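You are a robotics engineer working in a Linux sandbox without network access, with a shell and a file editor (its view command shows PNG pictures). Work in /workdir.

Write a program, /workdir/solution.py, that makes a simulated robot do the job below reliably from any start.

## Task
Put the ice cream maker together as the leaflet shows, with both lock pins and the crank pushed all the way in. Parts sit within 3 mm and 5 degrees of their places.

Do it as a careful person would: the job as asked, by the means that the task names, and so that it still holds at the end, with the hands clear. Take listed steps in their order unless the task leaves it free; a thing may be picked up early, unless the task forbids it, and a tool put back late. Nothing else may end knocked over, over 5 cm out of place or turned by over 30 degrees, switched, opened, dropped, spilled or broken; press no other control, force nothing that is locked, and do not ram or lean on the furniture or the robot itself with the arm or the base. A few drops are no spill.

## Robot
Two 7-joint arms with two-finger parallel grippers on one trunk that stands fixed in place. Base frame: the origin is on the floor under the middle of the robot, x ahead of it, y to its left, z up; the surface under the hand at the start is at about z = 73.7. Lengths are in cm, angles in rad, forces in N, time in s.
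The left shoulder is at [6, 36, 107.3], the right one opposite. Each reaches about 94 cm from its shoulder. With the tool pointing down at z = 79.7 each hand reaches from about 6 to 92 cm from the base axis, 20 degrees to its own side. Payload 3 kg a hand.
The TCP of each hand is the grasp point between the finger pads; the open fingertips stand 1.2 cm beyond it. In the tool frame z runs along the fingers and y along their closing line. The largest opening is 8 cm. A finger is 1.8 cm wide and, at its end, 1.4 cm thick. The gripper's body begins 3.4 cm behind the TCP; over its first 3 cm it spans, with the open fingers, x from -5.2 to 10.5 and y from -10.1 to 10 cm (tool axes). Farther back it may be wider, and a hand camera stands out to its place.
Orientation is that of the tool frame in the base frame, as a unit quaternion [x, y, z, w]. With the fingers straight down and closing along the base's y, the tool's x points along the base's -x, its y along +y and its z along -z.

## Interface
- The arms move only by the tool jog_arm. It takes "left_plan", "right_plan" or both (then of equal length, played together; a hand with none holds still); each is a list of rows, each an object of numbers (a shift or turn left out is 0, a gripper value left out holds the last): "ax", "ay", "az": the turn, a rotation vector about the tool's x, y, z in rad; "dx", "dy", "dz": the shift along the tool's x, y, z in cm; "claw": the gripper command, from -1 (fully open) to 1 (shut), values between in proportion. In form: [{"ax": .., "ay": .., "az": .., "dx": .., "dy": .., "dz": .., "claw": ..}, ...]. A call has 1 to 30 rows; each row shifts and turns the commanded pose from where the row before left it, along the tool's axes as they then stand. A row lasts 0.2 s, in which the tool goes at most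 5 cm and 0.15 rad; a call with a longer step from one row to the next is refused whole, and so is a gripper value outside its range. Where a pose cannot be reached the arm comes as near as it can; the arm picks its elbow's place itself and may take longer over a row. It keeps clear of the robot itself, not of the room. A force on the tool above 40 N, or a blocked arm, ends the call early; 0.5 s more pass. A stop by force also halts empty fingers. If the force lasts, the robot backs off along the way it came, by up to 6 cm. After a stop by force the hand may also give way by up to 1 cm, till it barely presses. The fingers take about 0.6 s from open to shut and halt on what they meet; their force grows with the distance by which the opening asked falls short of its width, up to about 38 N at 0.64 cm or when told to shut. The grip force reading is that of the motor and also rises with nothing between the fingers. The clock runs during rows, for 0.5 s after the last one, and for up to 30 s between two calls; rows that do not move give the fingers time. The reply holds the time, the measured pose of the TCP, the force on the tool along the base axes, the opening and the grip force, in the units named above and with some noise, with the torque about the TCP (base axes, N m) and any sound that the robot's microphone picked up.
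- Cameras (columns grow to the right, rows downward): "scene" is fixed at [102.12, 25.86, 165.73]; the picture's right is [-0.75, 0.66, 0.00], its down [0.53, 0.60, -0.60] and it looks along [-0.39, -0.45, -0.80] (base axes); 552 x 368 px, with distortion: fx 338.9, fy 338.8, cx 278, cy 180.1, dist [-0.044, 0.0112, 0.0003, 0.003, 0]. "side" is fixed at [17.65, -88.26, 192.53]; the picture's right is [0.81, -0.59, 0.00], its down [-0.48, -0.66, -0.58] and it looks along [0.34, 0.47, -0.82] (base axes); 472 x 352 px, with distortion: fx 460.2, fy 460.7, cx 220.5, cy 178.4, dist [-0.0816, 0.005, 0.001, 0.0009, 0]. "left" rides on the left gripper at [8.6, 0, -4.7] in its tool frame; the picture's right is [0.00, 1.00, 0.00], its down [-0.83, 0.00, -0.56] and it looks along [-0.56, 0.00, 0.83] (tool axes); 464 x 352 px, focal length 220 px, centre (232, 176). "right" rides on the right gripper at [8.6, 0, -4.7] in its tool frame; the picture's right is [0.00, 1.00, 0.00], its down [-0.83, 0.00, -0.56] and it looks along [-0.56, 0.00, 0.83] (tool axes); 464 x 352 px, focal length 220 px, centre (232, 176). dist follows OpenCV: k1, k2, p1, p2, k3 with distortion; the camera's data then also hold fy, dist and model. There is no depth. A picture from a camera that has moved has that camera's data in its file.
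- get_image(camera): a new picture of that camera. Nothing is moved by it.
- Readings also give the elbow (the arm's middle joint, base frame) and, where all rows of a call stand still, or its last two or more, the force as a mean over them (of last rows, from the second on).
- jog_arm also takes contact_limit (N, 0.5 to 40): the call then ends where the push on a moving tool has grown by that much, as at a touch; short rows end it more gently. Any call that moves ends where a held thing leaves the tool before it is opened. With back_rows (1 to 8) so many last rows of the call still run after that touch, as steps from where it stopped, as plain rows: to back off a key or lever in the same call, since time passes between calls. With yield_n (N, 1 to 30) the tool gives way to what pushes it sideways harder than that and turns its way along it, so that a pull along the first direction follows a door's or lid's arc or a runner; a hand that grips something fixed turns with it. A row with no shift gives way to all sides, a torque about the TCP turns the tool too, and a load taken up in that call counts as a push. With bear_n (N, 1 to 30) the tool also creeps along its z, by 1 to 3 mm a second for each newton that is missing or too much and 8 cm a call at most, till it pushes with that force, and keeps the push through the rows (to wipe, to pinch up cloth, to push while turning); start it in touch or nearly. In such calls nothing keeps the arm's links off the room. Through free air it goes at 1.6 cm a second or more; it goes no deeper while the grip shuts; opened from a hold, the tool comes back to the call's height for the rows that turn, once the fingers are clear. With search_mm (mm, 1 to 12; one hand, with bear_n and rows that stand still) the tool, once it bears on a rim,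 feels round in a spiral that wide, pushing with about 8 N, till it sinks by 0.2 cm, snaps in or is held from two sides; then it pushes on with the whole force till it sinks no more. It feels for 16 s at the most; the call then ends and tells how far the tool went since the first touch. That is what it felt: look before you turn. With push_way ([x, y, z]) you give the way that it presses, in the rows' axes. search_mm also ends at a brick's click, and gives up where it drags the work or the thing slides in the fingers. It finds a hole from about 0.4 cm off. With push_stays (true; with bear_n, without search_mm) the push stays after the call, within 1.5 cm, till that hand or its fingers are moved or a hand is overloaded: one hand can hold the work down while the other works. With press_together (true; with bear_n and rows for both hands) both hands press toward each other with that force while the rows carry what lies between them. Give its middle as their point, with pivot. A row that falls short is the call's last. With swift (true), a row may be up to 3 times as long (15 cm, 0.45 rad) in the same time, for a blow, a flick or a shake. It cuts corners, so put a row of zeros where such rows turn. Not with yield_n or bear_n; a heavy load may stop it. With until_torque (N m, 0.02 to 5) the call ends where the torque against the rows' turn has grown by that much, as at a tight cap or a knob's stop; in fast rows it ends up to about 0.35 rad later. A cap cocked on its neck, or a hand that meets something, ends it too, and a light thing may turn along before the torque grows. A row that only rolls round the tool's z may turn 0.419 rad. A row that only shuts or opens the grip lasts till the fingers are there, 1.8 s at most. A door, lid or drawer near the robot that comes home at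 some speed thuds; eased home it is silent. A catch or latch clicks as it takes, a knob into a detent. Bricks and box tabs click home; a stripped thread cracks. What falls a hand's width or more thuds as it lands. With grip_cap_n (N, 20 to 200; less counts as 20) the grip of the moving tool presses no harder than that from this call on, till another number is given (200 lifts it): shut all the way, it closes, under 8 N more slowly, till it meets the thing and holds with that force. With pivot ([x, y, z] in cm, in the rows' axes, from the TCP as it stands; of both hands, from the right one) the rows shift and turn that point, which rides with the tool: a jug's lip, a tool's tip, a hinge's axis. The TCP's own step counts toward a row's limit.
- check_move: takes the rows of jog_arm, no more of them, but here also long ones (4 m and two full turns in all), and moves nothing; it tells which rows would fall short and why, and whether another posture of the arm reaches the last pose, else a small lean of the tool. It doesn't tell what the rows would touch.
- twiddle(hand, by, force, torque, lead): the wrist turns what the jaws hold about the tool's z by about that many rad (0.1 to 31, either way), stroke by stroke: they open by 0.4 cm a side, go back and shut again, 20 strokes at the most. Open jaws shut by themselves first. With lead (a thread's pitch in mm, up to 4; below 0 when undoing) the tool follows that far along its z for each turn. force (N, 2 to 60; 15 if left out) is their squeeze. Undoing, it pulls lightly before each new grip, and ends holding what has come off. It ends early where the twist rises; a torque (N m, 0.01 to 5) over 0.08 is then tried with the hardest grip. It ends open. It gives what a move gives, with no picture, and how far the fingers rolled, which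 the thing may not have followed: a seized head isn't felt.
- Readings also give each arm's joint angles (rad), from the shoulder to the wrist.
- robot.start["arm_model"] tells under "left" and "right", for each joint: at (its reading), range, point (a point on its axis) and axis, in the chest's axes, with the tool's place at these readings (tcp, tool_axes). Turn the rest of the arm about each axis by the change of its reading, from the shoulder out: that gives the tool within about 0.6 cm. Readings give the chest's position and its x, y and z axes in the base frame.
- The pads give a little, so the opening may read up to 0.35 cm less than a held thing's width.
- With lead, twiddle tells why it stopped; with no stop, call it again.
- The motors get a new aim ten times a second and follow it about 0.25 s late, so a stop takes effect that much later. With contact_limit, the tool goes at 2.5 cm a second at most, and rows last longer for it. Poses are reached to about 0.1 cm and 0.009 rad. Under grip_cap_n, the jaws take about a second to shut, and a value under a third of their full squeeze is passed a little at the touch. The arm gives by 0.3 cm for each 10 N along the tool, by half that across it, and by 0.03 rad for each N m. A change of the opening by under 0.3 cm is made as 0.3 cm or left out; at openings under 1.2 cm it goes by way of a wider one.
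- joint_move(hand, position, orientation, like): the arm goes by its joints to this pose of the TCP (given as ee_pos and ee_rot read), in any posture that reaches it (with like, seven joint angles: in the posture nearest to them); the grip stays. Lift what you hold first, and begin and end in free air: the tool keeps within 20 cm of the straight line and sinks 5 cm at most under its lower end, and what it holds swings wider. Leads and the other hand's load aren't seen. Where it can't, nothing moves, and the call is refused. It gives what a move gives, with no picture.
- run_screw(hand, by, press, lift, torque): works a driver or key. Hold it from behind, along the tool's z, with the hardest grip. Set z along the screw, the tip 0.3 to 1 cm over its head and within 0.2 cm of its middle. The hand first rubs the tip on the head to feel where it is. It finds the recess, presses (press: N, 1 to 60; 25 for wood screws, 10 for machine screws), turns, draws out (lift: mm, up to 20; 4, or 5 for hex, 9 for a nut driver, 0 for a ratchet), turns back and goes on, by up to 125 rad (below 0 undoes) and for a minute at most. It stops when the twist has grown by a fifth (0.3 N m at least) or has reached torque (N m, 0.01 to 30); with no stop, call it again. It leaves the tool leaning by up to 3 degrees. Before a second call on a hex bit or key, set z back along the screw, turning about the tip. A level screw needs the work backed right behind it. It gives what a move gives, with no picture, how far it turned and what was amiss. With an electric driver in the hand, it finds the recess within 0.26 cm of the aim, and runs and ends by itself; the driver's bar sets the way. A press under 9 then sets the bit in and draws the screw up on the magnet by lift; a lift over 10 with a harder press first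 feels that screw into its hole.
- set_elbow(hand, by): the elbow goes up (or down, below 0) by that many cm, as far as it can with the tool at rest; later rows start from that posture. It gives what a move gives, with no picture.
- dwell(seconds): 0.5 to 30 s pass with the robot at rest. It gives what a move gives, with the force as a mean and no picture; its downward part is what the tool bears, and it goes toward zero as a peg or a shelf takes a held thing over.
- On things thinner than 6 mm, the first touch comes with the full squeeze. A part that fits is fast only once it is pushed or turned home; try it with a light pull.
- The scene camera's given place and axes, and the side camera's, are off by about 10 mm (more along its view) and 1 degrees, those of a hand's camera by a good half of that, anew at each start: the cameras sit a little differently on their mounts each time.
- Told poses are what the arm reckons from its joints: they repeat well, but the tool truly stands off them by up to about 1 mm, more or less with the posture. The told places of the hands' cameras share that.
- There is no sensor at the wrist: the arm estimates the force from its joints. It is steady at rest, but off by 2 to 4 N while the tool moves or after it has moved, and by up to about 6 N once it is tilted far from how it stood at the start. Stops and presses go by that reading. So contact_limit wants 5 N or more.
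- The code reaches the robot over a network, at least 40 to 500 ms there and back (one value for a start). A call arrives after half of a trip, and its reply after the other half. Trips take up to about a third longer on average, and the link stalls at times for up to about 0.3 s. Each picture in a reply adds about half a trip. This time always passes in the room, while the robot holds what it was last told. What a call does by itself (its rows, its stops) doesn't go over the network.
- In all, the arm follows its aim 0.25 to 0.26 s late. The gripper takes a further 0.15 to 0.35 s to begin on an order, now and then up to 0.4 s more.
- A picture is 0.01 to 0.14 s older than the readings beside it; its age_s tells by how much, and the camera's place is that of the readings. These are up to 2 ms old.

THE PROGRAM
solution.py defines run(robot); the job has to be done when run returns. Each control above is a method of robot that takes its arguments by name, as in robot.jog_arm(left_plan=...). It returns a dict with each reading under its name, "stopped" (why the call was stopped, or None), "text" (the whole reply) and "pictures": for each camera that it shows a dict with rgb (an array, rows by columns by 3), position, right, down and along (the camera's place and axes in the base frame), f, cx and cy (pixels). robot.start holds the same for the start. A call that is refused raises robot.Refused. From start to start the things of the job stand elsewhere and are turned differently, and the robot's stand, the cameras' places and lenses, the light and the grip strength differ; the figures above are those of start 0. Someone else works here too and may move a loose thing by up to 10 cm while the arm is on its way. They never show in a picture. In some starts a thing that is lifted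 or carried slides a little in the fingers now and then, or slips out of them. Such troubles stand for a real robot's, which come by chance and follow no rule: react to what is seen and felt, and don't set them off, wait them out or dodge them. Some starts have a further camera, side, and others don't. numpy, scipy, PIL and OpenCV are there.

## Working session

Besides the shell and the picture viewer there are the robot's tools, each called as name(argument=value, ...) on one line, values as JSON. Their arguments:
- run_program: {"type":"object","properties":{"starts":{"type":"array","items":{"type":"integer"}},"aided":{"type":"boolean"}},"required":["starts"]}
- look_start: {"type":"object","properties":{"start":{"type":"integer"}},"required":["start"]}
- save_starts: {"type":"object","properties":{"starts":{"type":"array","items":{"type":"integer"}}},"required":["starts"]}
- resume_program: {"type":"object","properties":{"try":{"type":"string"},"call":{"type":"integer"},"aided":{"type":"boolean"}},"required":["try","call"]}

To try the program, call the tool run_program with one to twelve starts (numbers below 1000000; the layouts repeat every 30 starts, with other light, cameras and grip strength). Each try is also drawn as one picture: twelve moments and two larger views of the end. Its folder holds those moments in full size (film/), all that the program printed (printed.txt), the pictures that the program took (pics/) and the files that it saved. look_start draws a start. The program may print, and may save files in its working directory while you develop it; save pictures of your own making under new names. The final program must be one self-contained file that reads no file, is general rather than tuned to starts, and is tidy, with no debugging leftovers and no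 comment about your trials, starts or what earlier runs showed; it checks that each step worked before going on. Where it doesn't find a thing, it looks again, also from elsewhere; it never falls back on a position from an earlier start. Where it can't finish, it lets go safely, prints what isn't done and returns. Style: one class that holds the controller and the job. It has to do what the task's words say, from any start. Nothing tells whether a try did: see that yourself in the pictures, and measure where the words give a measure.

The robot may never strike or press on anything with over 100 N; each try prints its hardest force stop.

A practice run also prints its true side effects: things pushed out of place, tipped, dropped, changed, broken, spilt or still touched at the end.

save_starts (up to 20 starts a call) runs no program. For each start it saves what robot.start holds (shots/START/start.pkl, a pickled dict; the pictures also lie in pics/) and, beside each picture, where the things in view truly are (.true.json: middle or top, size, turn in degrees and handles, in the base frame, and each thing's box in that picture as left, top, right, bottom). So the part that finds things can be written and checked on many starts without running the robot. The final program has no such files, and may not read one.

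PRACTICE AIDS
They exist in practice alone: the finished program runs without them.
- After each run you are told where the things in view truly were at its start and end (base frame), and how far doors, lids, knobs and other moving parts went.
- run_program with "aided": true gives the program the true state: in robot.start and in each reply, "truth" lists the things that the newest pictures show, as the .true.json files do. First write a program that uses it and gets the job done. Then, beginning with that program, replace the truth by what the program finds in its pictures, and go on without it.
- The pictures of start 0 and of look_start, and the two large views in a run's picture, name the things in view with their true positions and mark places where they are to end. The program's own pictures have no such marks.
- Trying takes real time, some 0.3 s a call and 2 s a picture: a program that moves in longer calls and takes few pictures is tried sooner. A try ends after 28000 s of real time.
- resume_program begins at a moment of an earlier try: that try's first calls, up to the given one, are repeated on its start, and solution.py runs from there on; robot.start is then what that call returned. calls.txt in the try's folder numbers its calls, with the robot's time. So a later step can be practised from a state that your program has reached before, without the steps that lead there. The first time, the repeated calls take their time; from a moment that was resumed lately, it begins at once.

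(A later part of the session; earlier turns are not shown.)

```bash
cd /workdir; sed -n 262,520p src/5_job.py
```

```text
        taken, racks = cKDTree(self.obstacles(name)), cKDTree(self.racks[:, :2])
        spots = dice.uniform(self.ground.min(0), self.ground.max(0), (2000, 2))
        spots = spots[(inside(self.ground, spots) > 5) & (norm(spots - self.poses["tub"][:2, 3], axis=1) > 12)]
        on_tray = np.any([inside(self.cloud(tray), spots) > 0 for tray in TRAY.values()], axis=0)
        lies = np.array([rz(yaw) @ rest for yaw in range(0, 360, 20) for rest, _ in RESTS[kind_of(name)]])
        for spot in np.c_[spots, self.table + TRAY_FLOOR * on_tray]:
            poses = shift(*spot) @ rz(dice.uniform(0, 20)) @ lies
            for pose in poses[self.strain(self.held.hand, poses @ inv(self.held.pose)) < np.inf]:
                points = self.cloud(name, pose)[::3]
                if (racks.query(points[:, :2])[0].min() > 2.5 and taken.query(points)[0].min() > 1.5
                        and inside(self.ground, points).min() > 1):
                    yield pose

    # ------------------------------------------------------------ looking

    def picture(self, hand):
        picture = self.robot.get_image(camera=hand)["pictures"][hand]
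        return make_view(picture, self.tool(hand), self.opening(hand), self.corrections[hand])

    def middle(self, name):
        return transform(self.poses[name], SHAPES[kind_of(name)].middle)

    def screens(self, *left_out):
        """The triangles of the parts that stand about and may hide others."""
        return [transform(pose, SHAPES[kind_of(name)].triangles) for name, pose in self.poses.items()
                if name not in (*left_out, *TRAY.values(), self.held and self.held.name)]

    def look_at(self, hand, point, distance=26):
        """Two pictures of a point from the left and the right of the arm's line to it."""
        self.park(OTHER[hand])
        views, bearing = [], heading(point - self.shoulders[hand])
        for aside in (-25, 25):
            tools = [self.raised(hand, looking(point, bearing + aside, slant, distance * farther))
                     for slant, farther in ((25, 1), (35, 1), (42, 1.15), (48, 1.4), (55, 1.8))]
            self.travel(hand, tools[np.argmin(self.strain(hand, tools) + np.arange(5))])
            views.append(self.picture(hand))
        return views

    def refit(self, name, views, spread, starts=None, sure=False):
        """Fits a thing from its last pose or from given ones, and keeps the result if the views confirm it."""
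        shape, screens = SHAPES[kind_of(name)], self.screens(name)
        if name == "tub":
            spread = (*spread[:3], 0, 0, spread[5])
            if "frame" in self.done:
                shape, screens = SHAPES["framed tub"], self.screens("tub", "frame")
        fits = []
        for start in [self.poses[name]] if starts is None else starts:
            middle = transform(start, shape.middle)
            coarse = [shrunk(view, shape.grain * view.f / norm(view.pose[:3, 3] - middle)) for view in views]
            fits.append(fit(shape, start, coarse, shift(*middle), spread, screens, 7 if len(views) < 3 else 5))
        pose, share = max(fits, key=lambda result: result[1], default=(None, 0))
        confirmed = share > SURE[kind_of(name)] * (1 if sure else 0.8)
        if confirmed:
            self.place(name, pose)
        return confirmed

    def confirm(self, name, views, spread):
        """Refits a thing on the way to it. If it is missed again where it has since been found, the views are poor."""
        if not self.refit(name, views, spread) and norm(self.middle(name) - self.missed_at) > 0.7:
            self.missed_at = self.middle(name)
            raise RuntimeError(f"the {name} is no longer where it was")

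    def place(self, name, pose):
        """Notes a thing's pose; the tub stands level, and what sits in it goes with it."""
        if name == "tub":
            pose = shift(*transform(pose, 12 * UP) - 12 * UP) @ rz(heading(pose[:, 0]))
            for part in self.riders():
                self.poses[part] = pose @ inv(self.poses["tub"]) @ self.poses[part]
        self.poses[name] = pose

    def riders(self):
        return [name for name in STEPS if name in self.poses and self.seat_error(name)[1] < 1.5]

    def seat_guesses(self, name):
        """Poses that a part may have in its seat or on its way in."""
        job = STEPS[name]
        angles = {"dasher": range(0, 90, 15), "frame": HALVES, "crank": range(0, 360, 6)}.get(name, [0])
        return [self.poses["tub"] @ job.seat @ shift(*-job.way * short) @ turn(job.way * np.radians(angle))
                for short, angle in product(np.linspace(0, 0.85 * job.run, 6) if job.braces else [0], angles)]

    def askew_guesses(self, name, views):
        """Poses that a part may have if it fell onto the tub: leaning over its seat, or lying across the top."""
        shape, tub = SHAPES[kind_of(name)], self.poses["tub"]
        centred = rz(45 if name == "dasher" else 0) @ shift(*-shape.middle)
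        lies = [shift(z=STEPS[name].seat[2, 3] + shape.middle[2] + rise) @ rx(tilt) @ centred
                for rise, tilt in product(np.arange(-1, 6, 1.5), (0, 20, -40, 60))]
        lies += [shift(z=z) @ rest for z, (rest, _) in product((10.5, 12, 13.5, 15), RESTS[kind_of(name)][1:])]
        return [pose for lie in lies
                for pose in search(shape, shift(z=self.table) @ lie, 360, views, tub[:2, 3] - 7, tub[:2, 3] + 7, 1)]

    def seek(self, name, views, low=(35, -80), high=(105, 80), sure=False):
        """Searches a patch of the table for a thing; one that was seen before may have fallen over or into its seat."""
        kind = kind_of(name)
        floor = self.table + (0 if kind in ("tub", "tray") else 0.45)
        rivals = [other for other in self.poses if other != name and (kind_of(other) == "tray") == (kind == "tray")]
        taken = cKDTree(np.concatenate([np.zeros((1, 3)), *map(self.cloud, rivals)]))
        starts = [pose for rest, period in RESTS[kind][:None if name in self.poses else 1]
                  for pose in search(SHAPES[kind], shift(z=floor) @ rest, period, views, low, high, 6)
                  if np.mean(taken.query(self.cloud(name, pose))[0] < 0.8) < 0.4
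                  and not ("tub" in rivals and norm((pose - self.poses["tub"])[:2, 3]) < 7.5)]
        if name in STEPS and name in self.poses:
            starts += self.seat_guesses(name)
            if not STEPS[name].braces and norm((self.poses[name] - self.poses["tub"])[:2, 3]) < 12:
                starts += self.askew_guesses(name, views)
        return self.refit(name, views, (0.5, 0.5, 0.5, 4, 4, 5), starts, sure)

    def face_label(self, views, before):
        """Turns the tub's pose end for end if its label, or else its pose before, speaks for that."""
        tub = self.poses["tub"]
        evidence = sum(label_evidence(view, tub) - label_evidence(view, tub @ rz(180)) for view in views)
        if evidence + 2 * tub[:3, 0] @ before[:3, 0] < 0:
            self.place("tub", tub @ rz(180))

    def locate(self, name, hand):
        """Looks for a thing where it was, then around there, then all over the table."""
        before, spread = self.poses[name], (0.5, 0.5, 0.25, 3, 3, 4)
        views = self.look_at(hand, self.middle(name), 30 if name == "tub" else 25)
        if self.refit(name, views, spread, sure=True):
            return
        if not self.seek(name, views, self.middle(name)[:2] - 15, self.middle(name)[:2] + 15, sure=True):
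            for eye, place in (("left", "tray 1"), ("left", "tub"), ("right", "tub"), ("right", "tray 2")):
                views += self.look_at(eye, self.middle(place), 42)
            if not self.seek(name, views):
                raise RuntimeError(f"the {name} is nowhere to be seen")
        if name == "tub":
            self.face_label(views, before)
        if not self.refit(name, self.look_at(hand, self.middle(name)), spread, sure=name in self.riders()):
            raise RuntimeError(f"a closer look does not confirm the {name}")

    def survey(self):
        """Calibrates both hand cameras on a round of views, and finds the table and all things in them."""
        views, spots = [], []
        for hand, side in SIDE.items():
            self.park(OTHER[hand])
            self.set_fingers(hand, 8)
            own = []
            for x, y, yaw, slant, distance, roll in ((66, 48, 15, 25, 46, 0), (70, 26, 50, 40, 48, -10),
                                                     (68, 24, -10, 10, 41, 0), (68, 14, -45, 17, 43, 65),
                                                     (72, 14, -75, 42, 50, 10), (74, 14, -15, 52, 47, -15),
                                                     (74, 2, -20, 36, 48, 15)):
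                self.travel(hand, looking((x, y * side, self.table), yaw * side, slant, distance, roll * side))
                own.append(self.picture(hand))
            self.corrections[hand], seen = calibrate(own)
            for view in own:
                view.pose = view.told @ self.corrections[hand]
            views += own
            spots.extend(seen)
        spots, levels = np.array(spots), self.table + np.arange(-5, 5, 0.05)
        votes = sum(np.exp(-((spots[:, 2:] - levels - floor) / 0.2) ** 2).sum(0) for floor in (0, TRAY_FLOOR))
        self.table = levels[votes.argmax()]
        for name in ("tub", "tray 1", "tray 2", "can", "dasher", "cover", "gear", "frame", "crank", "pin 1", "pin 2"):
            if not self.seek(name, views, sure=True):
                for hand, side in SIDE.items():
                    views += self.look_at(hand, np.array([72, 32 * side, self.table]), 40)
                if not self.seek(name, views):
                    raise RuntimeError(f"the {name} is nowhere to be seen")
            self.table = self.poses["tub"][2, 3]
        self.face_label(views, 0 * SAME)
        if self.poses["tray 1"][1, 3] < self.poses["tray 2"][1, 3]:
            self.poses["tray 1"], self.poses["tray 2"] = self.poses["tray 2"], self.poses["tray 1"]
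        self.ground = np.concatenate([self.cloud(tray) for tray in TRAY.values()])[:, :2]
        self.racks = np.concatenate([self.cloud(name) for name in ("dasher", "pin 1", "pin 2", "crank")])
        spots = spots[abs(spots[:, 2] - self.table - 20) < 17]
        spots = spots[cKDTree(self.obstacles("tray 1", "tray 2")).query(spots)[0] > 6]
        spots = spots[cKDTree(spots).query(spots, [12])[0][:, 0] < 3]
        if len(spots) > 1:
            groups = fclusterdata(spots, 7, "distance")
            self.clutter = spots[groups == np.bincount(groups).argmax()]

    def see_held(self):
        """Measures how the held part sits in the fingers; gives the picture, with the part as a blind spot."""
        held, view = self.held, self.picture(self.held.hand)
        shape = SHAPES[kind_of(held.name)]

        def merit(result):
            return result[1] / (1 + 1.6 * norm(rotvec(inv(view.tool @ held.pose) @ result[0])))

        def best_fit(starts, factors=(1,)):
            fits = [(view.tool @ start, 0) for start in starts]
            for factor in factors:
                spread = np.multiply((0.2, 0.1, 0.25, 1.5, 3, 2), factor ** 0.7)
                least = 0.93 * max(share for _, share in fits) * (factor == 1)
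                fits = [fit(shape, pose, [shrunk(view, factor)], view.tool, spread)
                        for pose, share in fits if share >= least]
            return max(fits, key=merit)

        starts = [held.pose]
        if held.name == "crank":
            # Glare along the handle looks like its edge at another distance.
            ray = unit(held.pose[:3, 3] - MOUNT[:3, 3])
            starts = [shift(*k * ray) @ held.pose @ rx(a) for k, a in product((0, -0.5, 0.5), (0, -3, 3))]
        pose, share = rival = best_fit(starts)
        if shape.radius < 3.5:
            # A wide search for the tilt of a small part would go astray.
            rival = best_fit([shift(x, 0, z) @ held.pose for x, z in product((-0.3, 0, 0.3), (-0.2, 0.2, 0.5))])
        elif share < 0.85 * held.share or held.name == "frame":
            rolled = held.name == "frame" and abs(self.opening(held.hand) - held.gap) > 0.12
            turns = [*map(ry, range(-20, 21, 10)), *map(rx, (-24, -16, -8, 8, 16, 24) * rolled)]
            rival = best_fit([shift(z=z) @ turned @ held.pose for z, turned in product((-0.2, 0.4), turns)], (4, 2, 1))
        if rival[1] > 1.1 * share:
            pose, share = max((pose, share), rival, key=merit)
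        held.pose, held.share, held.gap = inv(view.tool) @ pose, share, self.opening(held.hand)
        # A pin is seen end on, so one that has tipped in the fingers only seems to have slid.
        held.fetched |= kind_of(held.name) == "pin" and norm((held.pose - held.taken)[:3, 3]) > 0.5
        view.blind = np.concatenate([view.blind, transform(pose, shape.triangles)])
        return view

    # ------------------------------------------------------------ the tub's place

    def station_costs(self, tubs):
        """What the steps still to do cost the arms with the tub at each of these poses."""
        def best(hand, tools):
            return self.strain(hand, tubs[:, None] @ np.array(tools)).min(1).clip(0, 50)

        # The right hand works before the label, which must therefore not face the left arm.
        facing = wrap(heading(tubs[:, :2, 1].T) - heading((tubs[:, :3, 3] - self.shoulders["left"]).T))
        handle = STEPS["crank"].seat @ shift(5, 0, -7.5)
        costs = [((58 - abs(facing)).clip(0) / 6) ** 2,
                 best("right", [handle @ rx(swing) @ pointing(180, 20) for swing in (0, 25)])]
        if self.cramped:
            costs.append(3 * (22 - cKDTree(self.cloud(self.cramped)[:, :2]).query(tubs[:, :2, 3])[0]).clip(0))
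        for name, job in STEPS.items():
            if name not in self.done and job.braces:
                grip = pointing(90, 20) if name != "crank" else shift(y=-1.75) @ pointing(90, 20)
                costs += [best(job.hand, [shift(*-job.way * back) @ job.seat @ grip]) for back in (0, job.run + 1)]
                costs.append(best(OTHER[job.hand], job.braces))
                if name in self.riders():
                    out = shift(*-job.way * (self.seat_error(name)[0] + 1))
                    costs.append(best(job.hand, out @ job.seat @ job.presses))
                else:
                    costs.append(3 * (21 - norm((tubs - self.poses[name])[:, :2, 3], axis=1)).clip(0))
            elif name not in self.done:
                costs.append(best(job.hand, [shift(z=28) @ pointing(a, p) for a, p in product((0, 180), (-15, 0, 15))]))
        return np.transpose(costs)

    def choose_station(self):
        """A free place and a turn for the tub where both arms work best, with a free straight way to it."""
        here = self.poses["tub"][:2, 3]
        spots = here + np.array(list(product(np.arange(-30, 12, 1.5), np.arange(-21, 22, 1.5))))
        low = cKDTree(self.obstacles("tub", *self.done)[:, :2])
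        way = np.min([low.query(here + k * (spots - here))[0] for k in np.linspace(0, 1, 12)], axis=0)
        free = (inside(self.ground, spots) > 5.5) & (low.query(spots)[0] > 8.5)
        free &= way >= min(7.8, low.query(here)[0] - 0.1)
        for name in STEPS:
            if name not in self.done:
                free &= norm(spots - self.poses[name][:2, 3], axis=1) > 18
        tubs = np.array([shift(*spot, self.table) @ rz(yaw)
                         for spot, yaw in product([here, *spots[free]], range(-110, 31, 10))])
        return tubs[np.argmin(self.station_costs(tubs).sum(1) + 0.05 * norm(tubs[:, :2, 3] - here, axis=1))]

    def slide_tub(self, goal):
        """Slides and turns the tub toward a pose, as far as one hold goes; tells whether there was a hold."""
        def way(grip, part):
            tub = self.poses["tub"]
            angle = wrap(heading(goal[:, 0]) - heading(tub[:, 0])) * part
            return [shift(*k * (goal - tub)[:2, 3]) @ tub @ rz(k * angle) @ grip.pose for k in np.linspace(0, 1, 7)]

        riders, options = self.riders(), []
        own, others, bystanders = self.cloud("tub"), self.obstacles("tub"), self.obstacles("tub", *riders)
```

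```bash
cd /workdir; sed -n 520,722p src/5_job.py
```

```text
        own, others, bystanders = self.cloud("tub"), self.obstacles("tub"), self.obstacles("tub", *riders)
        holds = [] if "frame" in riders else GRIPS["tub"]
        if riders:
            holds = holds + GRIPS["pinned bracket" if "pin 2" in riders else "bracket"]
        for hand, grip, part in product(SIDE, holds, (1, 0.5, 0)):
            tools = way(grip, part)
            cost = self.strain(hand, tools).max() + 20 * (1 - part) + grip.pose[2, 3]
            if cost < np.inf:
                cost += max(self.crowding(hand, tools[0], grip.opening, others, own),
                            *(self.crowding(hand, tool, grip.opening, bystanders) for tool in tools))
                options.append((cost, hand, grip, part))
        for cost, hand, grip, part in sorted(options, key=lambda option: option[0])[:12]:
            self.park(OTHER[hand])
            if cost < np.inf and self.reachable(hand, *way(grip, part)):
                break
        else:
            return False
        self.take_hold("tub", hand, grip)
        tools = way(grip, part)
        path = [pose for a, b in zip(tools, tools[1:]) for pose in self.line(hand, a, b, np.linspace(0.2, 1, 5))]
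        try:
            self.play(hand, self.rows(hand, path))
        finally:
            self.place("tub", self.tool(hand) @ inv(grip.pose))
            self.set_fingers(hand, grip.opening)
        self.locate("tub", hand)
        return True

    def arrange_tub(self):
        """Brings the tub to where both hands reach all that is left to do."""
        for _ in range(4):
            goal = self.choose_station()
            now, then = self.station_costs(np.array([self.poses["tub"], goal]))
            if now.max() < then.max() + (4 if self.done else 2) or not self.slide_tub(goal):
                return

    # ------------------------------------------------------------ handling parts

    def take_hold(self, name, hand, grip, stand_off=5):
        """Comes near, makes sure that the thing is still there, and shuts the fingers on it."""
        self.set_fingers(hand, grip.opening)
        self.travel(hand, self.raised(hand, self.poses[name] @ grip.pose @ shift(z=-stand_off)))
        for approach in (self.move, self.settle):
            self.confirm(name, [self.picture(hand)], (0.4, 0.4, 0.08, 0.5, 0.5, 3))
            tool = self.poses[name] @ grip.pose
            approach(hand, tool @ shift(z=-4))
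        if self.creep(hand, tool):
            if norm((tool - self.tool(hand))[:3, 3]) > 0.5:
                tips = [(0, side * (grip.opening / 2 + 0.7), 1.2) for side in (1, -1)]
                self.clutter = np.concatenate([self.clutter, transform(self.tool(hand), tips)])
                raise RuntimeError(f"the fingers met something on the way to the {name}")
            self.move(hand, self.tool(hand) @ shift(z=-0.15))
        self.set_fingers(hand, 0)
        excess = self.opening(hand) - grip.width
        if not -0.2 - 0.15 * grip.width < excess < 0.4 + 0.15 * grip.width:
            self.set_fingers(hand, grip.opening)
            raise RuntimeError(f"the fingers did not get the {name}")
        pose = inv(self.tool(hand)) @ self.poses[name]
        return SimpleNamespace(name=name, hand=hand, pose=pose, taken=pose, share=0.6, width=self.opening(hand),
                               gap=grip.width, mishaps=0, fetched=grip.cost >= FETCH or excess > 0.35)

    def load_of(self, tray):
        return [name for name in STEPS if inside(self.cloud(tray), self.middle(name)) > 0]

    def draw_tray(self, hand):
        """Draws a hand's tray a little nearer by its rim."""
        tray = TRAY[hand]
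        self.park(OTHER[hand])
        tools = [self.poses[tray] @ grip.pose for grip in GRIPS["tray"]]
        best = self.cheapest(hand, tools, self.grip_costs(tray, hand, self.poses[tray]))
        if best is None:
            return
        self.take_hold(tray, hand, GRIPS["tray"][best])
        self.drawn.append(tray)
        pull = shift(*4 * unit((self.shoulders[hand] - self.middle(tray))[:2]))
        self.racks[inside(self.cloud(tray), self.racks) > 0] += pull[:3, 3]
        for name in (*self.load_of(tray), tray):
            self.poses[name] = pull @ self.poses[name]
        try:
            self.move(hand, pull @ self.tool(hand), pace=0.3)
        finally:
            self.set_fingers(hand, GRIPS["tray"][best].opening)

    def pick(self, name):
        """Lifts a part; where neither hand reaches it, its tray is drawn nearer."""
        choice = self.choose_grip(name)
        self.cramped = None if choice else name
        if not choice:
            for hand, tray in TRAY.items():
                if name in self.load_of(tray) and tray not in self.drawn:
                    self.draw_tray(hand)
            raise RuntimeError(f"no hand could get at the {name}")
        hand, grip = choice
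        self.held = self.take_hold(name, hand, grip)
        self.move(hand, shift(z=3) @ self.tool(hand), pace=1)
        self.move(hand, self.raised(hand, self.tool(hand)), pace=3.5)
        self.see_held()

    def release(self, back=0 * UP):
        """Opens the fingers a little and draws them off the part."""
        held, self.held = self.held, None
        self.poses[held.name] = self.tool(held.hand) @ held.pose
        self.set_fingers(held.hand, held.width + 1.0)
        self.move(held.hand, self.within_reach(held.hand, shift(*back) @ self.tool(held.hand) @ shift(z=-4)), pace=1.5)

    def set_down(self):
        """Puts the held part on the free spot from which it is best taken anew, or else back where it was."""
        name, hand, in_hand = self.held.name, self.held.hand, self.held.pose
        self.park(OTHER[hand])
        places = np.array([self.poses[name], *islice(self.free_places(), 1500 * (name != "dasher"))])
        tools = places @ inv(in_hand)
        costs = self.rate(hand, tools, self.held.width + 1, self.obstacles(name)) + 100 * (np.arange(len(places)) == 0)
        costs = np.min([self.retake_costs(name, taker, places, costs) for taker in SIDE], axis=0)
        best = self.cheapest(hand, tools, costs)
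        if best is None:
            self.held.fetched = False
            raise RuntimeError(f"there is no place to put the {name} down")
        self.travel(hand, shift(z=5) @ tools[best])
        self.see_held()
        self.settle(hand, shift(z=5) @ places[best] @ inv(self.held.pose))
        self.feel(hand, -6.5 * UP, 7, 0.25)
        self.release()
        self.poses[name] = places[best]

    def hand_over(self):
        """Lets the other hand take the held part by a grip that serves at the seat; tells whether there was one."""
        name, giver, taker = self.held.name, self.held.hand, OTHER[self.held.hand]
        spot = shift(*self.poses["tub"][:3, 3] + [0, 0, 36])
        offers = [spot @ rz(-SIDE[giver] * way) @ pointing(0, lean) @ rz(roll)
                  for way, lean, roll in product((45, 70, 95), (45, 65), range(0, 360, 45))]
        onward = self.seat_costs(name, taker)
        onward[onward >= FETCH] = np.inf
        takes = [self.grip_costs(name, taker, offer @ self.held.pose, transform(offer, HAND_CLOUD)) + onward
                 for offer in offers]
        self.park(taker)
        best = self.cheapest(giver, offers, self.strain(giver, offers) + np.min(takes, axis=1))
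        if best is None:
            return False
        self.travel(giver, offers[best])
        self.see_held()
        origin, self.poses[name] = self.poses[name], self.tool(giver) @ self.held.pose
        try:
            held = self.take_hold(name, taker, GRIPS[kind_of(name)][takes[best].argmin()], 12)
            self.release()
        finally:
            self.poses[name] = origin
        self.held = held
        self.park(giver)
        self.see_held()
        return True

    # ------------------------------------------------------------ fitting parts

    def aim(self, name, seat):
        """Measures the part and the tub in the same pictures, and lines the part up just short of its way in."""
        job, hand = STEPS[name], self.held.hand

        def ready(back):
            return self.poses["tub"] @ shift(*-job.way * (job.run + back)) @ seat @ inv(self.held.pose)

        views = []
        for aside in (-4, 4):
            tool = shift(z=4) @ ready(1.5) @ shift(y=aside)
            tools = [shift(*nearer * unit((self.shoulders[hand] - tool[:3, 3])[:2])) @ tool for nearer in (0, 3, 6)]
            tool = tools[np.argmin(self.strain(hand, tools) + [0, 3, 6])]
            (self.move if views else self.travel)(hand, tool)
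            views.append(self.see_held())
        self.confirm("tub", views, (0.4, 0.4, 0.1, 0.2, 0.2, 3))
        self.move(hand, ready(0.8), pace=2)
        self.see_held()
        self.settle(hand, ready(0.5))

    def way_in(self, name):
        return self.poses["tub"][:3, :3] @ STEPS[name].way

    def short_by(self, name):
        """How far the held part still has to go to its seat."""
        job = STEPS[name]
        return (job.seat - inv(self.poses["tub"]) @ self.tool(self.held.hand) @ self.held.pose)[:3, 3] @ job.way

    def lower_in(self, name, seat):
        """Lowers the held part till it rests on its seat, and lets go."""
        hand = self.held.hand
        self.aim(name, seat)
        if self.short_by(name) < 6 or not self.feel(hand, -UP * (self.short_by(name) - 2.5), 8, 0.5):
            self.settle(hand, self.poses["tub"] @ shift(z=self.short_by(name)) @ seat @ inv(self.held.pose))
            if not self.feel(hand, -UP * (self.short_by(name) + 0.8), 9, 0.2):
                raise RuntimeError(f"the {name} meets no seat")
        if self.short_by(name) > 0.3:
            self.feel_round(hand)
        if self.short_by(name) > 1.0:
            raise RuntimeError(f"the {name} does not go in")
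        self.release()

    def brace(self, name, pushing):
        """Sets the other hand's fingertips behind the tub, in line with a push by the tool at the pose pushing."""
        job = STEPS[name]
        hand = OTHER[job.hand]
        self.park(job.hand)
        best = self.cheapest(hand, self.poses["tub"] @ job.braces, self.brace_costs(name, pushing))
        if best is None:
            raise RuntimeError("the other hand cannot get behind the tub")
        self.set_fingers(hand, 0)
```

```bash
cd /workdir; cat src/3_vision.py; cat dev/hooks.py dev/resume.py
```

```text
# ---------------------------------------------------------------- seeing

MOUNT = shift(8.6, 0, -4.7) @ ry(-34.28) @ rz(90)
# By colour: how far its edges are where they seem, and how surely it shows (metal mirrors the room).
EDGE_WEIGHT = np.array([0.3, 1, 1, 1, 1, 0.3, 0])
TINT_WEIGHT = np.array([0, 0.9, 0.9, 0.35, 0.3, 0, 0])


def smoothed(rgb):
    """A picture with its grain evened out and, if the lens is soft, its edges steepened."""
    fine, coarse = (cv2.GaussianBlur(rgb.astype(np.float32), (0, 0), sigma) for sigma in (0.6, 1.5))
    steep, gentle = (np.hypot(*np.gradient(cv2.cvtColor(image, cv2.COLOR_RGB2GRAY))) for image in (fine, coarse))
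    edges = gentle >= np.percentile(gentle, 99)
    sharpness = steep[edges].sum() / (gentle[edges].sum() + 1)
    return (fine + 1.5 * float(ramp(sharpness, 1.58, 1.36)) * (fine - coarse)).clip(0)


def make_view(picture, tool, opening, correction):
    """A hand camera's picture with its pose, the tool's pose and the fingers that stand in it."""
    told = shift(*picture["position"])
    told[:3, :3] = Rotation.from_matrix(np.array([picture[k] for k in ("right", "down", "along")]).T).as_matrix()
    rgb = np.ascontiguousarray(picture["rgb"], np.uint8)
    return SimpleNamespace(
        rgb=rgb, smooth=smoothed(rgb), told=told, tool=tool,
        pose=told @ correction, f=picture["f"], centre=np.array([picture["cx"], picture["cy"]]) - 0.5,
        blind=np.concatenate([transform(tool @ rz(a) @ shift(y=opening / 2), FINGER.triangles) for a in (0, 180)]))


def shrunk(view, factor):
    if factor <= 1:
        return view
    rgb = cv2.resize(view.rgb, None, fx=1 / factor, fy=1 / factor, interpolation=cv2.INTER_AREA)
    return SimpleNamespace(**dict(vars(view), rgb=rgb, smooth=smoothed(rgb), f=view.f / factor,
                                  centre=(view.centre + 0.5) / factor - 0.5))


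def project(view, points):
    local = transform(inv(view.pose), points)
    return local[..., :2] / np.maximum(local[..., 2:], 0.01) * view.f + view.centre


def in_picture(view, pixels, margin=3):
    return ((pixels > margin) & (pixels < np.array(view.rgb.shape[1::-1]) - 1 - margin)).all(-1)


def sample(image, pixels, mode=cv2.INTER_LINEAR):
    return cv2.remap(image, pixels.astype(np.float32), None, mode, borderMode=cv2.BORDER_REPLICATE)


def open_mask(view):
    """1 where the picture shows the room rather than the fingers."""
    mask = np.ones(view.rgb.shape[:2], np.uint8)
    for corners in project(view, view.blind):
        cv2.fillConvexPoly(mask, np.round(corners).astype(np.int32), 0)
    return cv2.erode(mask, np.ones((7, 7), np.uint8), borderValue=0)


def tints(rgb):
    """How much each pixel looks like each of the colours, from 0 to 1."""
    r, g, b = np.moveaxis(rgb, -1, 0)
    green = ramp((g - r) / (g + r + 20), -0.01, 0.1)
    red = ramp((r - 2 * g + b) / (r + 30), 0.14, 0.3)
    pale = ramp((r - b) / (r + b + 10), 0.26, 0.12) * ramp(g, 25, 60) * (1 - green)
    brass = ramp((g - b) / (g + b + 20), 0.2, 0.36) * (1 - green) * (1 - red)
    return np.stack([0 * r, green, red, pale, brass, pale, 0 * r], -1)


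def first_hits(triangles, points):
    """For rays from the origin to points: the point's distance over that of the first triangle met, and which."""
    a, b, c = np.moveaxis(triangles, 1, 0)
    volume = (a * np.cross(b, c)).sum(1)
    front = np.flatnonzero(volume < -1e-7)
    shares = [points.astype(np.float32) @ (np.cross(p[front], q[front]) / volume[front, None]).astype(np.float32).T
              for p, q in ((b, c), (c, a), (a, b))]
    nearness = sum(shares) * (np.minimum.reduce(shares) > -1e-5)
    return nearness.max(1), front[nearness.argmax(1)]


def visible_marks(shape, pose, eye, blind):
    """The marks that an eye sees of a shape, with the colours on their two sides and their weights."""
    points = transform(pose, shape.points) - eye
    facing = np.einsum("nkj,nj->nk", shape.normals @ pose[:3, :3].T, points) < 0
    outline = facing[:, 0] != facing[:, 1]
    kept = np.flatnonzero(outline | (shape.crease & facing[:, 0]))
    triangles = np.concatenate([transform(pose, shape.triangles), blind]) - eye
    colours = np.concatenate([shape.colours, np.full(len(blind), FOREIGN)])
    distance = norm(points, axis=1)
    kept = kept[(first_hits(triangles, points[kept])[0] - 1) * distance[kept] < 0.05]
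    tangents = shape.tangents[kept] @ pose[:3, :3].T
    across = np.cross(unit(points[kept]), tangents)
    sides = []
    for sign in (-1, 1):
        nearness, which = first_hits(triangles, points[kept] + sign * unit(across) * distance[kept, None] / 220)
        sides.append(np.where(nearness > 0, colours[which], PLAIN))
    weights = shape.lengths[kept] * norm(across, axis=1) * EDGE_WEIGHT[np.array(sides)].max(0)
    weights *= np.where(sides[0] != sides[1], 1, np.where(outline[kept], 0.7, 0.4))
    return points[kept] + eye, tangents, np.transpose(sides), weights


def measure_edges(shape, pose, view, blind, offsets):
    """For each mark seen: its place, its pixels per cm of motion, its weight and the edge strength across it."""
    blind = np.concatenate([view.blind, *blind])
    points, tangents, sides, weights = visible_marks(shape, pose, view.pose[:3, 3], blind)
    seen = in_picture(view, project(view, points)) & (weights > 0)
    if not seen.any():
        return None
    points, tangents, sides, weights = points[seen], tangents[seen], sides[seen], weights[seen]
    pixels = project(view, points)
    along = unit(project(view, points + 0.01 * tangents) - pixels)
    across = along[:, ::-1] * [-1, 1]
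    gains = np.stack([((project(view, points + step) - pixels) * across).sum(1) * 100 for step in np.eye(3) / 100], 1)
    line = pixels[:, None] + offsets[:, None] * across[:, None]

    def band(aside, ahead):
        return sample(view.smooth, line + (aside * across + ahead * along)[:, None], cv2.INTER_CUBIC).clip(0)

    a, b, c, d = band(-0.7, -0.9), band(-0.7, 0.9), band(0.7, -0.9), band(0.7, 0.9)
    step, slant = norm(c + d - a - b, axis=2) / 2.8, norm(b + d - a - c, axis=2) / 3.6
    trust = step ** 2 / (step ** 2 + (3 * slant) ** 2 + (2.5 + 0.015 * norm(a + d, axis=2)) ** 2)
    before, after = tints(band(-1.5, 0)), tints(band(1.5, 0))
    rows = np.arange(len(points))
    for colour, inside, outside in ((sides[:, 0], before, after), (sides[:, 1], after, before)):
        bounded = (sides[:, 0] != sides[:, 1]) & (sides.max(1) != FOREIGN)
        likeness = ramp(inside[rows, :, colour] - 0.6 * outside[rows, :, colour] * bounded[:, None], 0, 0.6)
        trust *= 1 - TINT_WEIGHT[colour, None] * (1 - likeness)
    return points, gains, weights * np.minimum(norm(gains, axis=1), 12), step, trust


def fit(shape, pose, views, axes, spread, blind=(), reach=8):
    """Moves a shape till its edges lie on those in the views.

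    spread tells how far it may be off along and (in degrees) about the given axes, reach how many pixels.
    Gives the pose and the share of its edges that the views confirm.
    """
    spread = np.r_[spread[:3], np.radians(spread[3:])] + 1e-6
    local, x, share = inv(axes) @ pose, np.zeros(6), 0.0
    dice = np.random.default_rng(0)
    for width in (reach, (reach + 3) / 2, 3, 2.5):
        offsets = np.arange(-width, width + 0.1, 0.5)
        found = [edges for edges in (measure_edges(shape, pose, view, blind, offsets) for view in views) if edges]
        if not found:
            return pose, 0.0
        points, gains, weights, step, trust = map(np.concatenate, zip(*found))
        gains = gains @ axes[:3, :3]
        slope = np.c_[gains, np.cross(transform(inv(axes), points) - x[:3], gains)] * spread
        left, mid, right = step[:, :-2], step[:, 1:-1], step[:, 2:]
        peaks = trust[:, 1:-1] * ((mid > left) & (mid >= right))
        places = offsets[1:-1] + 0.25 * ((right - left) / np.maximum(2 * mid - left - right, 1e-6)).clip(-1, 1)
        prior, change = x / spread, np.zeros(6)
        if width > 3:
            table = np.pad(gaussian_filter1d(peaks, 1.8, axis=1, mode="constant"), ((0, 0), (1, 1))) * 4.5
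            stiffness = slope.T @ (slope * weights[:, None]) / weights.sum()
            for pixels in (width / 2, width / 3, width / 5, 0.7):
                trials = dice.multivariate_normal(change, inv(np.eye(6) + 2 * stiffness / pixels ** 2), 250)
                trials[0] = change
                cells = np.round((slope @ trials.T + width) * 2).astype(int).clip(0, len(offsets) - 1)
                merit = weights @ np.take_along_axis(table, cells, 1) / weights.sum()
                change = trials[np.argmax(merit - 0.004 * ((prior + trials) ** 2).sum(1))]
        for blur in (1.0, 1.0, 0.8, 0.8, 0.6, 0.6, 0.5, 0.5, 0.5):
            misses = places - (slope @ change)[:, None]
            belief = peaks * np.exp(-0.5 * (misses / blur) ** 2)
            belief *= (weights / (belief.sum(1) + 0.25))[:, None]
            change = np.linalg.solve(slope.T @ (slope * belief.sum(1)[:, None]) + 6 * np.eye(6),
                                     slope.T @ (belief * places).sum(1) - 6 * prior)
        share = weights @ (peaks * np.exp(-0.5 * misses ** 2)).max(1) / max(weights.sum() + 10, 15 * shape.radius)
        x += change * spread
        pose = axes @ shift(*x[:3]) @ turn(x[3:]) @ local
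    return pose, share


def plan_layer(views, masks, grid, height):
    """The views laid on a level grid at a height: mean edge strength in eight directions, then mean tints."""
    total, count = 0, np.float32(0.5)
    directions = np.float32(arc(1, np.arange(8) * 45))
    for view, mask in zip(views, masks):
        pixels = project(view, grid + height * UP)
        seen = sample(mask, pixels).astype(np.float32)[..., None]
        image = sample(view.smooth, pixels)
        dx, dy = (cv2.Sobel(np.log(image + 30), -1, *order) / 8 for order in ((0, 1), (1, 0)))
        edge = np.stack([(dx * dx - dy * dy).sum(2), 2 * (dx * dy).sum(2)], 2)
        edge /= norm(edge, axis=2, keepdims=True) + 0.06 ** 2
        total += seen * np.concatenate([cv2.GaussianBlur(edge, (0, 0), 0.6) @ directions.T, tints(image)], 2)
        count = count + seen
    return np.ascontiguousarray(np.moveaxis(total / count, 2, 0))


def search(shape, rest, period, views, low, high, count):
    """Likely poses of a shape that lies as in the pose rest, turned any way, between two corners of the table."""
    cell = max(0.25, shape.radius / 40)
    rest = shift(*-transform(rest, shape.middle)[:2]) @ rest
    overhead = rest[2, 3] * UP + [0.01, 0.02, 80]
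    points, tangents, sides, weights = visible_marks(shape, rest, overhead, np.zeros((0, 3, 3)))
    chosen = np.searchsorted(np.cumsum(weights) / weights.sum(), (np.arange(120) + 0.5) / 120)
    border = int(shape.radius / cell) + 4
    xs, ys = (np.arange(a - border * cell, b + border * cell, cell) for a, b in zip(low, high))
    grid = np.stack([*np.meshgrid(xs, ys, indexing="ij"), np.zeros((len(xs), len(ys)))], 2)
    masks = [open_mask(view) for view in views]
    heights = np.round(points[:, 2] * 2) / 2

    def window(layer, point):
        i, j = np.round(point[:2] / cell).astype(int) + border
        return layer[i:i + len(xs) - 2 * border, j:j + len(ys) - 2 * border]

    yaws = np.arange(0, period or 1, min(12, np.degrees(1.5 * cell / shape.radius)))
    scores = np.zeros((len(yaws), len(xs) - 2 * border, len(ys) - 2 * border), np.float32)
    for height in set(heights[chosen]):
        layer, level = plan_layer(views, masks, grid, height), chosen[heights[chosen] == height]
        for score, yaw in zip(scores, yaws):
            normals = transform(rz(yaw - 90), unit(tangents[level] * [1, 1, 0]))
            for spot, normal, (before, after) in zip(transform(rz(yaw), points[level]), normals, sides[level]):
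                score += window(layer[round(heading(normal) / 22.5) % 8], spot)
                for colour, other, aside in ((before, after, -0.3 * normal), (after, before, 0.3 * normal)):
                    if colour != PLAIN:
                        score += 0.5 * window(layer[8 + colour], spot + aside)
                        if other != colour:
                            score -= 0.3 * window(layer[8 + colour], spot - 2 * aside)
    best = scores.max(0)
    tops = sorted(zip(*np.nonzero(best == maximum_filter(best, 7))), key=lambda top: -best[top])[:count]
    return [shift(xs[i + border], ys[j + border]) @ rz(yaws[scores[:, i, j].argmax()]) @ rest for i, j in tops]


def label_evidence(view, tub):
    """Above 0 where a view shows the bright label on the tub's -y side, below 0 where it shows bare wood there."""
    wood, label = (3.3, 8.8), (4.8, 6, 7.2)
    spots = np.array([[(x, y, z) for x, y in arc(6.8 + 0.078 * z, range(-114, -65, 4))] for z in wood + label])
    facing = (unit(transform(inv(tub), view.pose[:3, 3]) - spots[3]) * unit(spots[3] * [1, 1, 0])).sum(1)
    pixels = project(view, transform(tub, spots))
    brightness = np.log(sample(view.smooth, pixels)[..., 1:].sum(2) + 20)
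    contrast = brightness[2:].mean(0) - brightness[:2].mean(0)
    return sample(open_mask(view), pixels).min(0) * ramp(facing, 0.2, 0.5) @ (2 * ramp(contrast, 0.1, 0.45) - 1)


def match_features(views):
    """Rows of two views' numbers and the directions, each in its camera, of a spot that both show."""
    sift, found, rows = cv2.SIFT_create(contrastThreshold=0.01, enable_precise_upscale=True), [], []
    for view in views:
        mask = cv2.erode(open_mask(view), np.ones((31, 31), np.uint8))
        keys, codes = sift.detectAndCompute(cv2.cvtColor(view.rgb, cv2.COLOR_RGB2GRAY), mask)
        small = np.array([key.size < 8 for key in keys])
        rays = np.array([[*(key.pt - view.centre) / view.f, 1] for key in keys])
        found.append((rays[small], np.sqrt(codes / codes.sum(1, keepdims=True))[small]))
    for i, j in combinations(range(len(views)), 2):
        rows += [[i, j, *found[i][0][best.queryIdx], *found[j][0][best.trainIdx]]
                 for best, second in cv2.BFMatcher().knnMatch(found[i][1], found[j][1], k=2)
                 if best.distance < 0.7 * second.distance]
    return np.array(rows)


def find_tcp(views, mount):
    """Where the camera has the point midway between the wide open pads."""
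    views = [SimpleNamespace(**dict(vars(view), pose=mount, blind=view.blind[:0])) for view in views]
    fits = [fit(PADS, shift(z=z), views, SAME, (0.3, 0.3, 0.3, 0, 0, 0)) for z in np.arange(-1.2, 1.3, 0.6)]
    return transform(inv(mount), max(fits, key=lambda result: result[1])[0][:3, 3])


def calibrate(views):
    """How the camera truly sits against its told pose, and the spots of the room that showed this."""
    told, matches = np.array([view.told for view in views]), match_features(views)

    def rays(correction, rows):
        one, two = (told @ correction)[rows[:, :2].astype(int).T]
        return (one[:, :3, 3], two[:, :3, 3] - one[:, :3, 3],
                unit(np.einsum("nij,nj->ni", one[:, :3, :3], rows[:, 2:5])),
                unit(np.einsum("nij,nj->ni", two[:, :3, :3], rows[:, 5:8])))

    def misses(correction, rows):
        _, base, a, b = rays(correction, rows)
        across_a, across_b = np.cross(base, a), np.cross(base, b)
        return views[0].f * (a * across_b).sum(1) / np.hypot(norm(across_a, axis=1), norm(across_b, axis=1))

    def solve(model, x):
        for gate, scale in ((20, 3), (5, 1), (2, 0.5)):
            rows = matches[abs(misses(model(x), matches)) < gate]
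            x = least_squares(lambda y: misses(model(y), rows), x, loss="cauchy", f_scale=scale, x_scale="jac").x
        return model(x)

    mount = np.mean([inv(view.tool) @ view.told for view in views], axis=0)
    tcp = find_tcp(views, mount @ solve(lambda x: shift(*x[:3]) @ turn(x[3:]), np.zeros(6)))
    correction = solve(lambda x: shift(*inv(mount)[:3, 3]) @ turn(x) @ shift(*-tcp), np.zeros(3))
    origin, base, a, b = rays(correction, matches[abs(misses(correction, matches)) < 0.6])
    across = np.cross(a, b)
    depth = (np.cross(base, b) * across).sum(1) / (across ** 2).sum(1)
    return correction, (origin + a * depth[:, None])[(norm(across, axis=1) > 0.15) & (depth > 10)]


# ================= development logging (not part of the final program)
import pickle, time, traceback, sys
np.set_printoptions(suppress=True, precision=2, linewidth=220)
LOG = []; VIEWS = []; FITS = []; STATE = SimpleNamespace(truth=None, n=0, job=None, last={})
TN = {'ice cream tub': 'tub', 'cream can': 'can', 'dasher': 'dasher', 'can cover': 'cover', 'drive gear': 'gear', 'gear frame': 'frame', 'can tray': 'tray', 'gear tray': 'tray', 'lock pin': 'pin', 'hand crank': 'crank'}
def log(*a): LOG.append(f'[{STATE.n}] ' + ' '.join(map(str, a)))
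class Spy:
    def __init__(s, r): s.r = r; s.start = r.start; s.Refused = r.Refused
    def __getattr__(s, k):
        def f(**kw):
            o = getattr(s.r, k)(**kw); STATE.n += 1
            STATE.truth = o.get('truth') or STATE.truth
            extra = [l[:260] for l in o['text'].split('\n') if not l.startswith(('left_', 'right_', 'clock', 'chest', 'left joints allow', 'right joints allow', 'every row', 'stops so far'))]
            if k == 'jog_arm':
                h = 'left' if 'left_plan' in kw else 'right'; rows = kw[h + '_plan']
                who = '>'.join(f.name for f in traceback.extract_stack()[-7:-1] if f.name not in ('play', 'w', 'run', 'install', 'attempt'))
                log('   .', h[0], who, len(rows), 't', o['clock'], np.array(o[h + '_ee_pos']), 'F', np.array(o[h + '_wrist_force']).round(), 'w', o[h + '_grip_width'], o[h + '_grip_force'], 'j', round(o[h + '_joint angles'][2], 1),
                    {a: b for a, b in kw.items() if 'plan' not in a} or '', f"Fo {np.round(o[OTHER[h] + '_wrist_force'])} {o[OTHER[h] + '_ee_pos']}" if 'push' in who and 'aim' not in who and '>brace' not in who else '', ('!! ' + ' | '.join(extra)) if extra else '')
            elif k == 'joint_move': log('UNWIND', kw['hand'], STATE.job.readings[kw['hand'] + '_joint angles'], o[kw['hand'] + '_joint angles'], extra)
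            elif k != 'get_image' and extra: log('   .', k, extra)
            return o
        return f
_mv = make_view
def make_view(*a):
    v = _mv(*a); v.id = len(VIEWS); v.truth = STATE.truth; v.name = str(STATE.n); VIEWS.append(v)
    if STATE.job.poses.get('pin 2') is not None:
        for o in VIEWS[:-14]: pack(o)
    return v
def pack(v):
    if v.smooth is not None: v.smooth = None; v.blind = v.blind.astype('f4'); v.rgb = cv2.imencode('.png', v.rgb)[1]
def versus(kind, pose, truth):
    kind = kind.split()[-1]; c = transform(pose, SHAPES[kind].middle); ts = [t for t in truth or [] if TN.get(t['name']) == kind]
    if not ts: return f'at {c}'
    t = min(ts, key=lambda t: norm(c - t['centre']))
    return f"err {c - t['centre']} yaw {wrap(heading(pose[:, 0]) - t['yaw']):.1f} tilt {between(pose[:3, 2], UP):.1f}/{t['tilt']}"
_fit = fit
def fit(shape, pose, views, axes, spread, blind=(), reach=8):
    r = _fit(shape, pose, views, axes, spread, blind, reach); k = next((k for k in SHAPES if SHAPES[k] is shape), 'pads')
    FITS.append(dict(n=STATE.n, kind=k, pose=pose, views=[v.id for v in views], axes=axes, spread=spread, reach=reach, out=r, world=dict(STATE.job.poses), held=STATE.job.held and STATE.job.held.name, by='fit_from' if any(f.name == 'see_held' for f in traceback.extract_stack()) else 'refit')); return r
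def hook(name, after=None, before=None):
    f = getattr(Assembler, name)
    def w(s, *a, **kw):
        n = len(FITS)
        if before: log(before(s, *a))
        r = f(s, *a, **kw)
        if after: log(after(s, r, FITS[n:], *a))
        return r
    setattr(Assembler, name, w)
def fits_line(fs):
    if not fs: return 'no candidates'
    b = max(fs, key=lambda f: f['out'][1])
    return f"{b['kind']} n={len(fs)} v={len(b['views'])} share {b['out'][1]:.2f} moved {norm((b['out'][0] - b['pose'])[:3, 3]):.2f} " + versus(b['kind'], b['out'][0], sum([VIEWS[i].truth or [] for i in b['views'][::-1]], []))
hook('refit', lambda s, r, fs, *a: f"  refit {'ok' if r else 'FAIL'} " + fits_line(fs) + (f' short {s.short_by(s.held.name):.2f}' if s.held else ''))
hook('see_held', lambda s, r, fs, *a: '  held ' + fits_line(fs) + f' inhand {s.held.pose[:3, 3]} short {s.short_by(s.held.name):.2f} askew {between((s.tool(s.held.hand) @ s.held.pose)[:3, :3] @ STEPS[s.held.name].way, s.way_in(s.held.name)):.0f}')
def grip_line(s, n, h, r): return f'{h} {r.pose[:3, 3]} lean {np.degrees(s.posture(h, s.poses[n] @ r.pose)[0]).round()} roll {s.posture(h, s.poses[n] @ r.pose)[2]:.0f} strain {s.strain(h, s.poses[n] @ r.pose):.1f}'
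hook('choose_grip', lambda s, r, fs, n: f'  grip {n} ' + ('None' if r is None else grip_line(s, n, *r)))
hook('slide_tub', before=lambda s, g: f'SLIDE {s.poses["tub"][:2, 3]} {heading(s.poses["tub"][:, 0]):.0f} -> {g[:2, 3]} {heading(g[:, 0]):.0f} {s.station_costs(g[None])[0].round(1)}')
hook('hand_over', lambda s, r, fs: f'HANDOVER {r}', lambda s: 'HANDOVER')
hook('set_down', before=lambda s: 'SETDOWN')
SNAPS = {}
def snap(s): SNAPS[STATE.n] = pickle.dumps({k: v for k, v in vars(s).items() if k not in ('robot', 'readings') and not callable(v)} | {'readings': {k: v for k, v in s.readings.items() if k != 'pictures'}})
hook('attempt', before=lambda s, n: snap(s) or f'ATTEMPT {n} t={s.readings["clock"]}')
hook('choose_seat', before=lambda s: snap(s) or '  SEAT')
hook('release', before=lambda s, *a: f'  release short {s.short_by(s.held.name):.2f}')
hook('inspect', lambda s, r, fs, n, h: f'INSPECT {n} {r} {np.array(s.seat_error(n))} {(inv(STEPS[n].seat) @ inv(s.poses["tub"]) @ s.poses[n])[:3, 3]}')
_print = print
def print(*a): log('PRINT', *a); _print(f'[{STATE.n}]', *a)
def verdict(robot):
    ts = robot.get_image(camera='scene').get('truth')
    if not ts: return
    tub = next(t for t in ts if t['name'] == 'ice cream tub'); T = inv(shift(*tub['centre']) @ rz(tub['yaw']))
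    _print('END ' + '; '.join(f"{TN[t['name']][:3]} {transform(T, t['centre']).round(1)} {t['tilt']}" for t in ts if TN.get(t['name'], 'tub') not in ('tub', 'tray')).replace('  ', ' ').replace('[ ', '['))
def begin(robot): return Assembler(robot)
def work(job): job.run()
def run(robot):
    job = STATE.job = begin(Spy(robot)); t = time.process_time()
    try: work(job); verdict(robot)
    except Exception: log(traceback.format_exc()); _print(traceback.format_exc()[-100:])
    finally:
        _print('cpu', round(time.process_time() - t), 'pics', len(VIEWS), 'done', len(job.done), 'MB', __import__('resource').getrusage(0).ru_maxrss // 1024)
        open('log.txt', 'w').write('\n'.join(LOG) + '\n')
        for v in VIEWS: pack(v)
        pickle.dump(dict(views=[vars(v) for v in VIEWS], fits=FITS, clutter=job.clutter, table=job.table, snaps=SNAPS), open('dump.pkl', 'wb'))
# resume.py run n [extra.py] : builds solution.py that goes on from the snapshot at call n
import sys,glob,pickle,base64,zlib,os
d=pickle.load(open(glob.glob(f'/workdir/runs/{sys.argv[1]}*/dump.pkl')[0],'rb')); n=int(sys.argv[2])
assert n in d['snaps'],sorted(d['snaps'])
open('/workdir/tmp/resume.py','w').write(f'''
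import base64, zlib
def begin(robot):
    job = Assembler.__new__(Assembler); vars(job).update(pickle.loads(zlib.decompress(base64.b64decode({base64.b64encode(zlib.compress(d['snaps'][n]))!r}))))
    job.robot = robot; STATE.n = {n}; vars(job).setdefault("drawn", []); vars(job).setdefault("cramped", None); vars(job).setdefault("missed_at", np.zeros(3)); vars(job).setdefault("ground", np.concatenate([job.cloud(t) for t in TRAY.values()])[:, :2])
    if job.held: job.held.mishaps = 0; vars(job.held).setdefault("taken", job.held.pose)
    return job
def first(job): pass
def work(job):
    first(job); job.survey = lambda: None; install = job.install
    job.install = lambda name: None if name in job.done or name not in ONLY else install(name)
    job.run()
ONLY = list(STEPS)
''')
os.system('sh /workdir/dev/build.sh dev/hooks.py tmp/resume.py '+' '.join(sys.argv[3:]))
```

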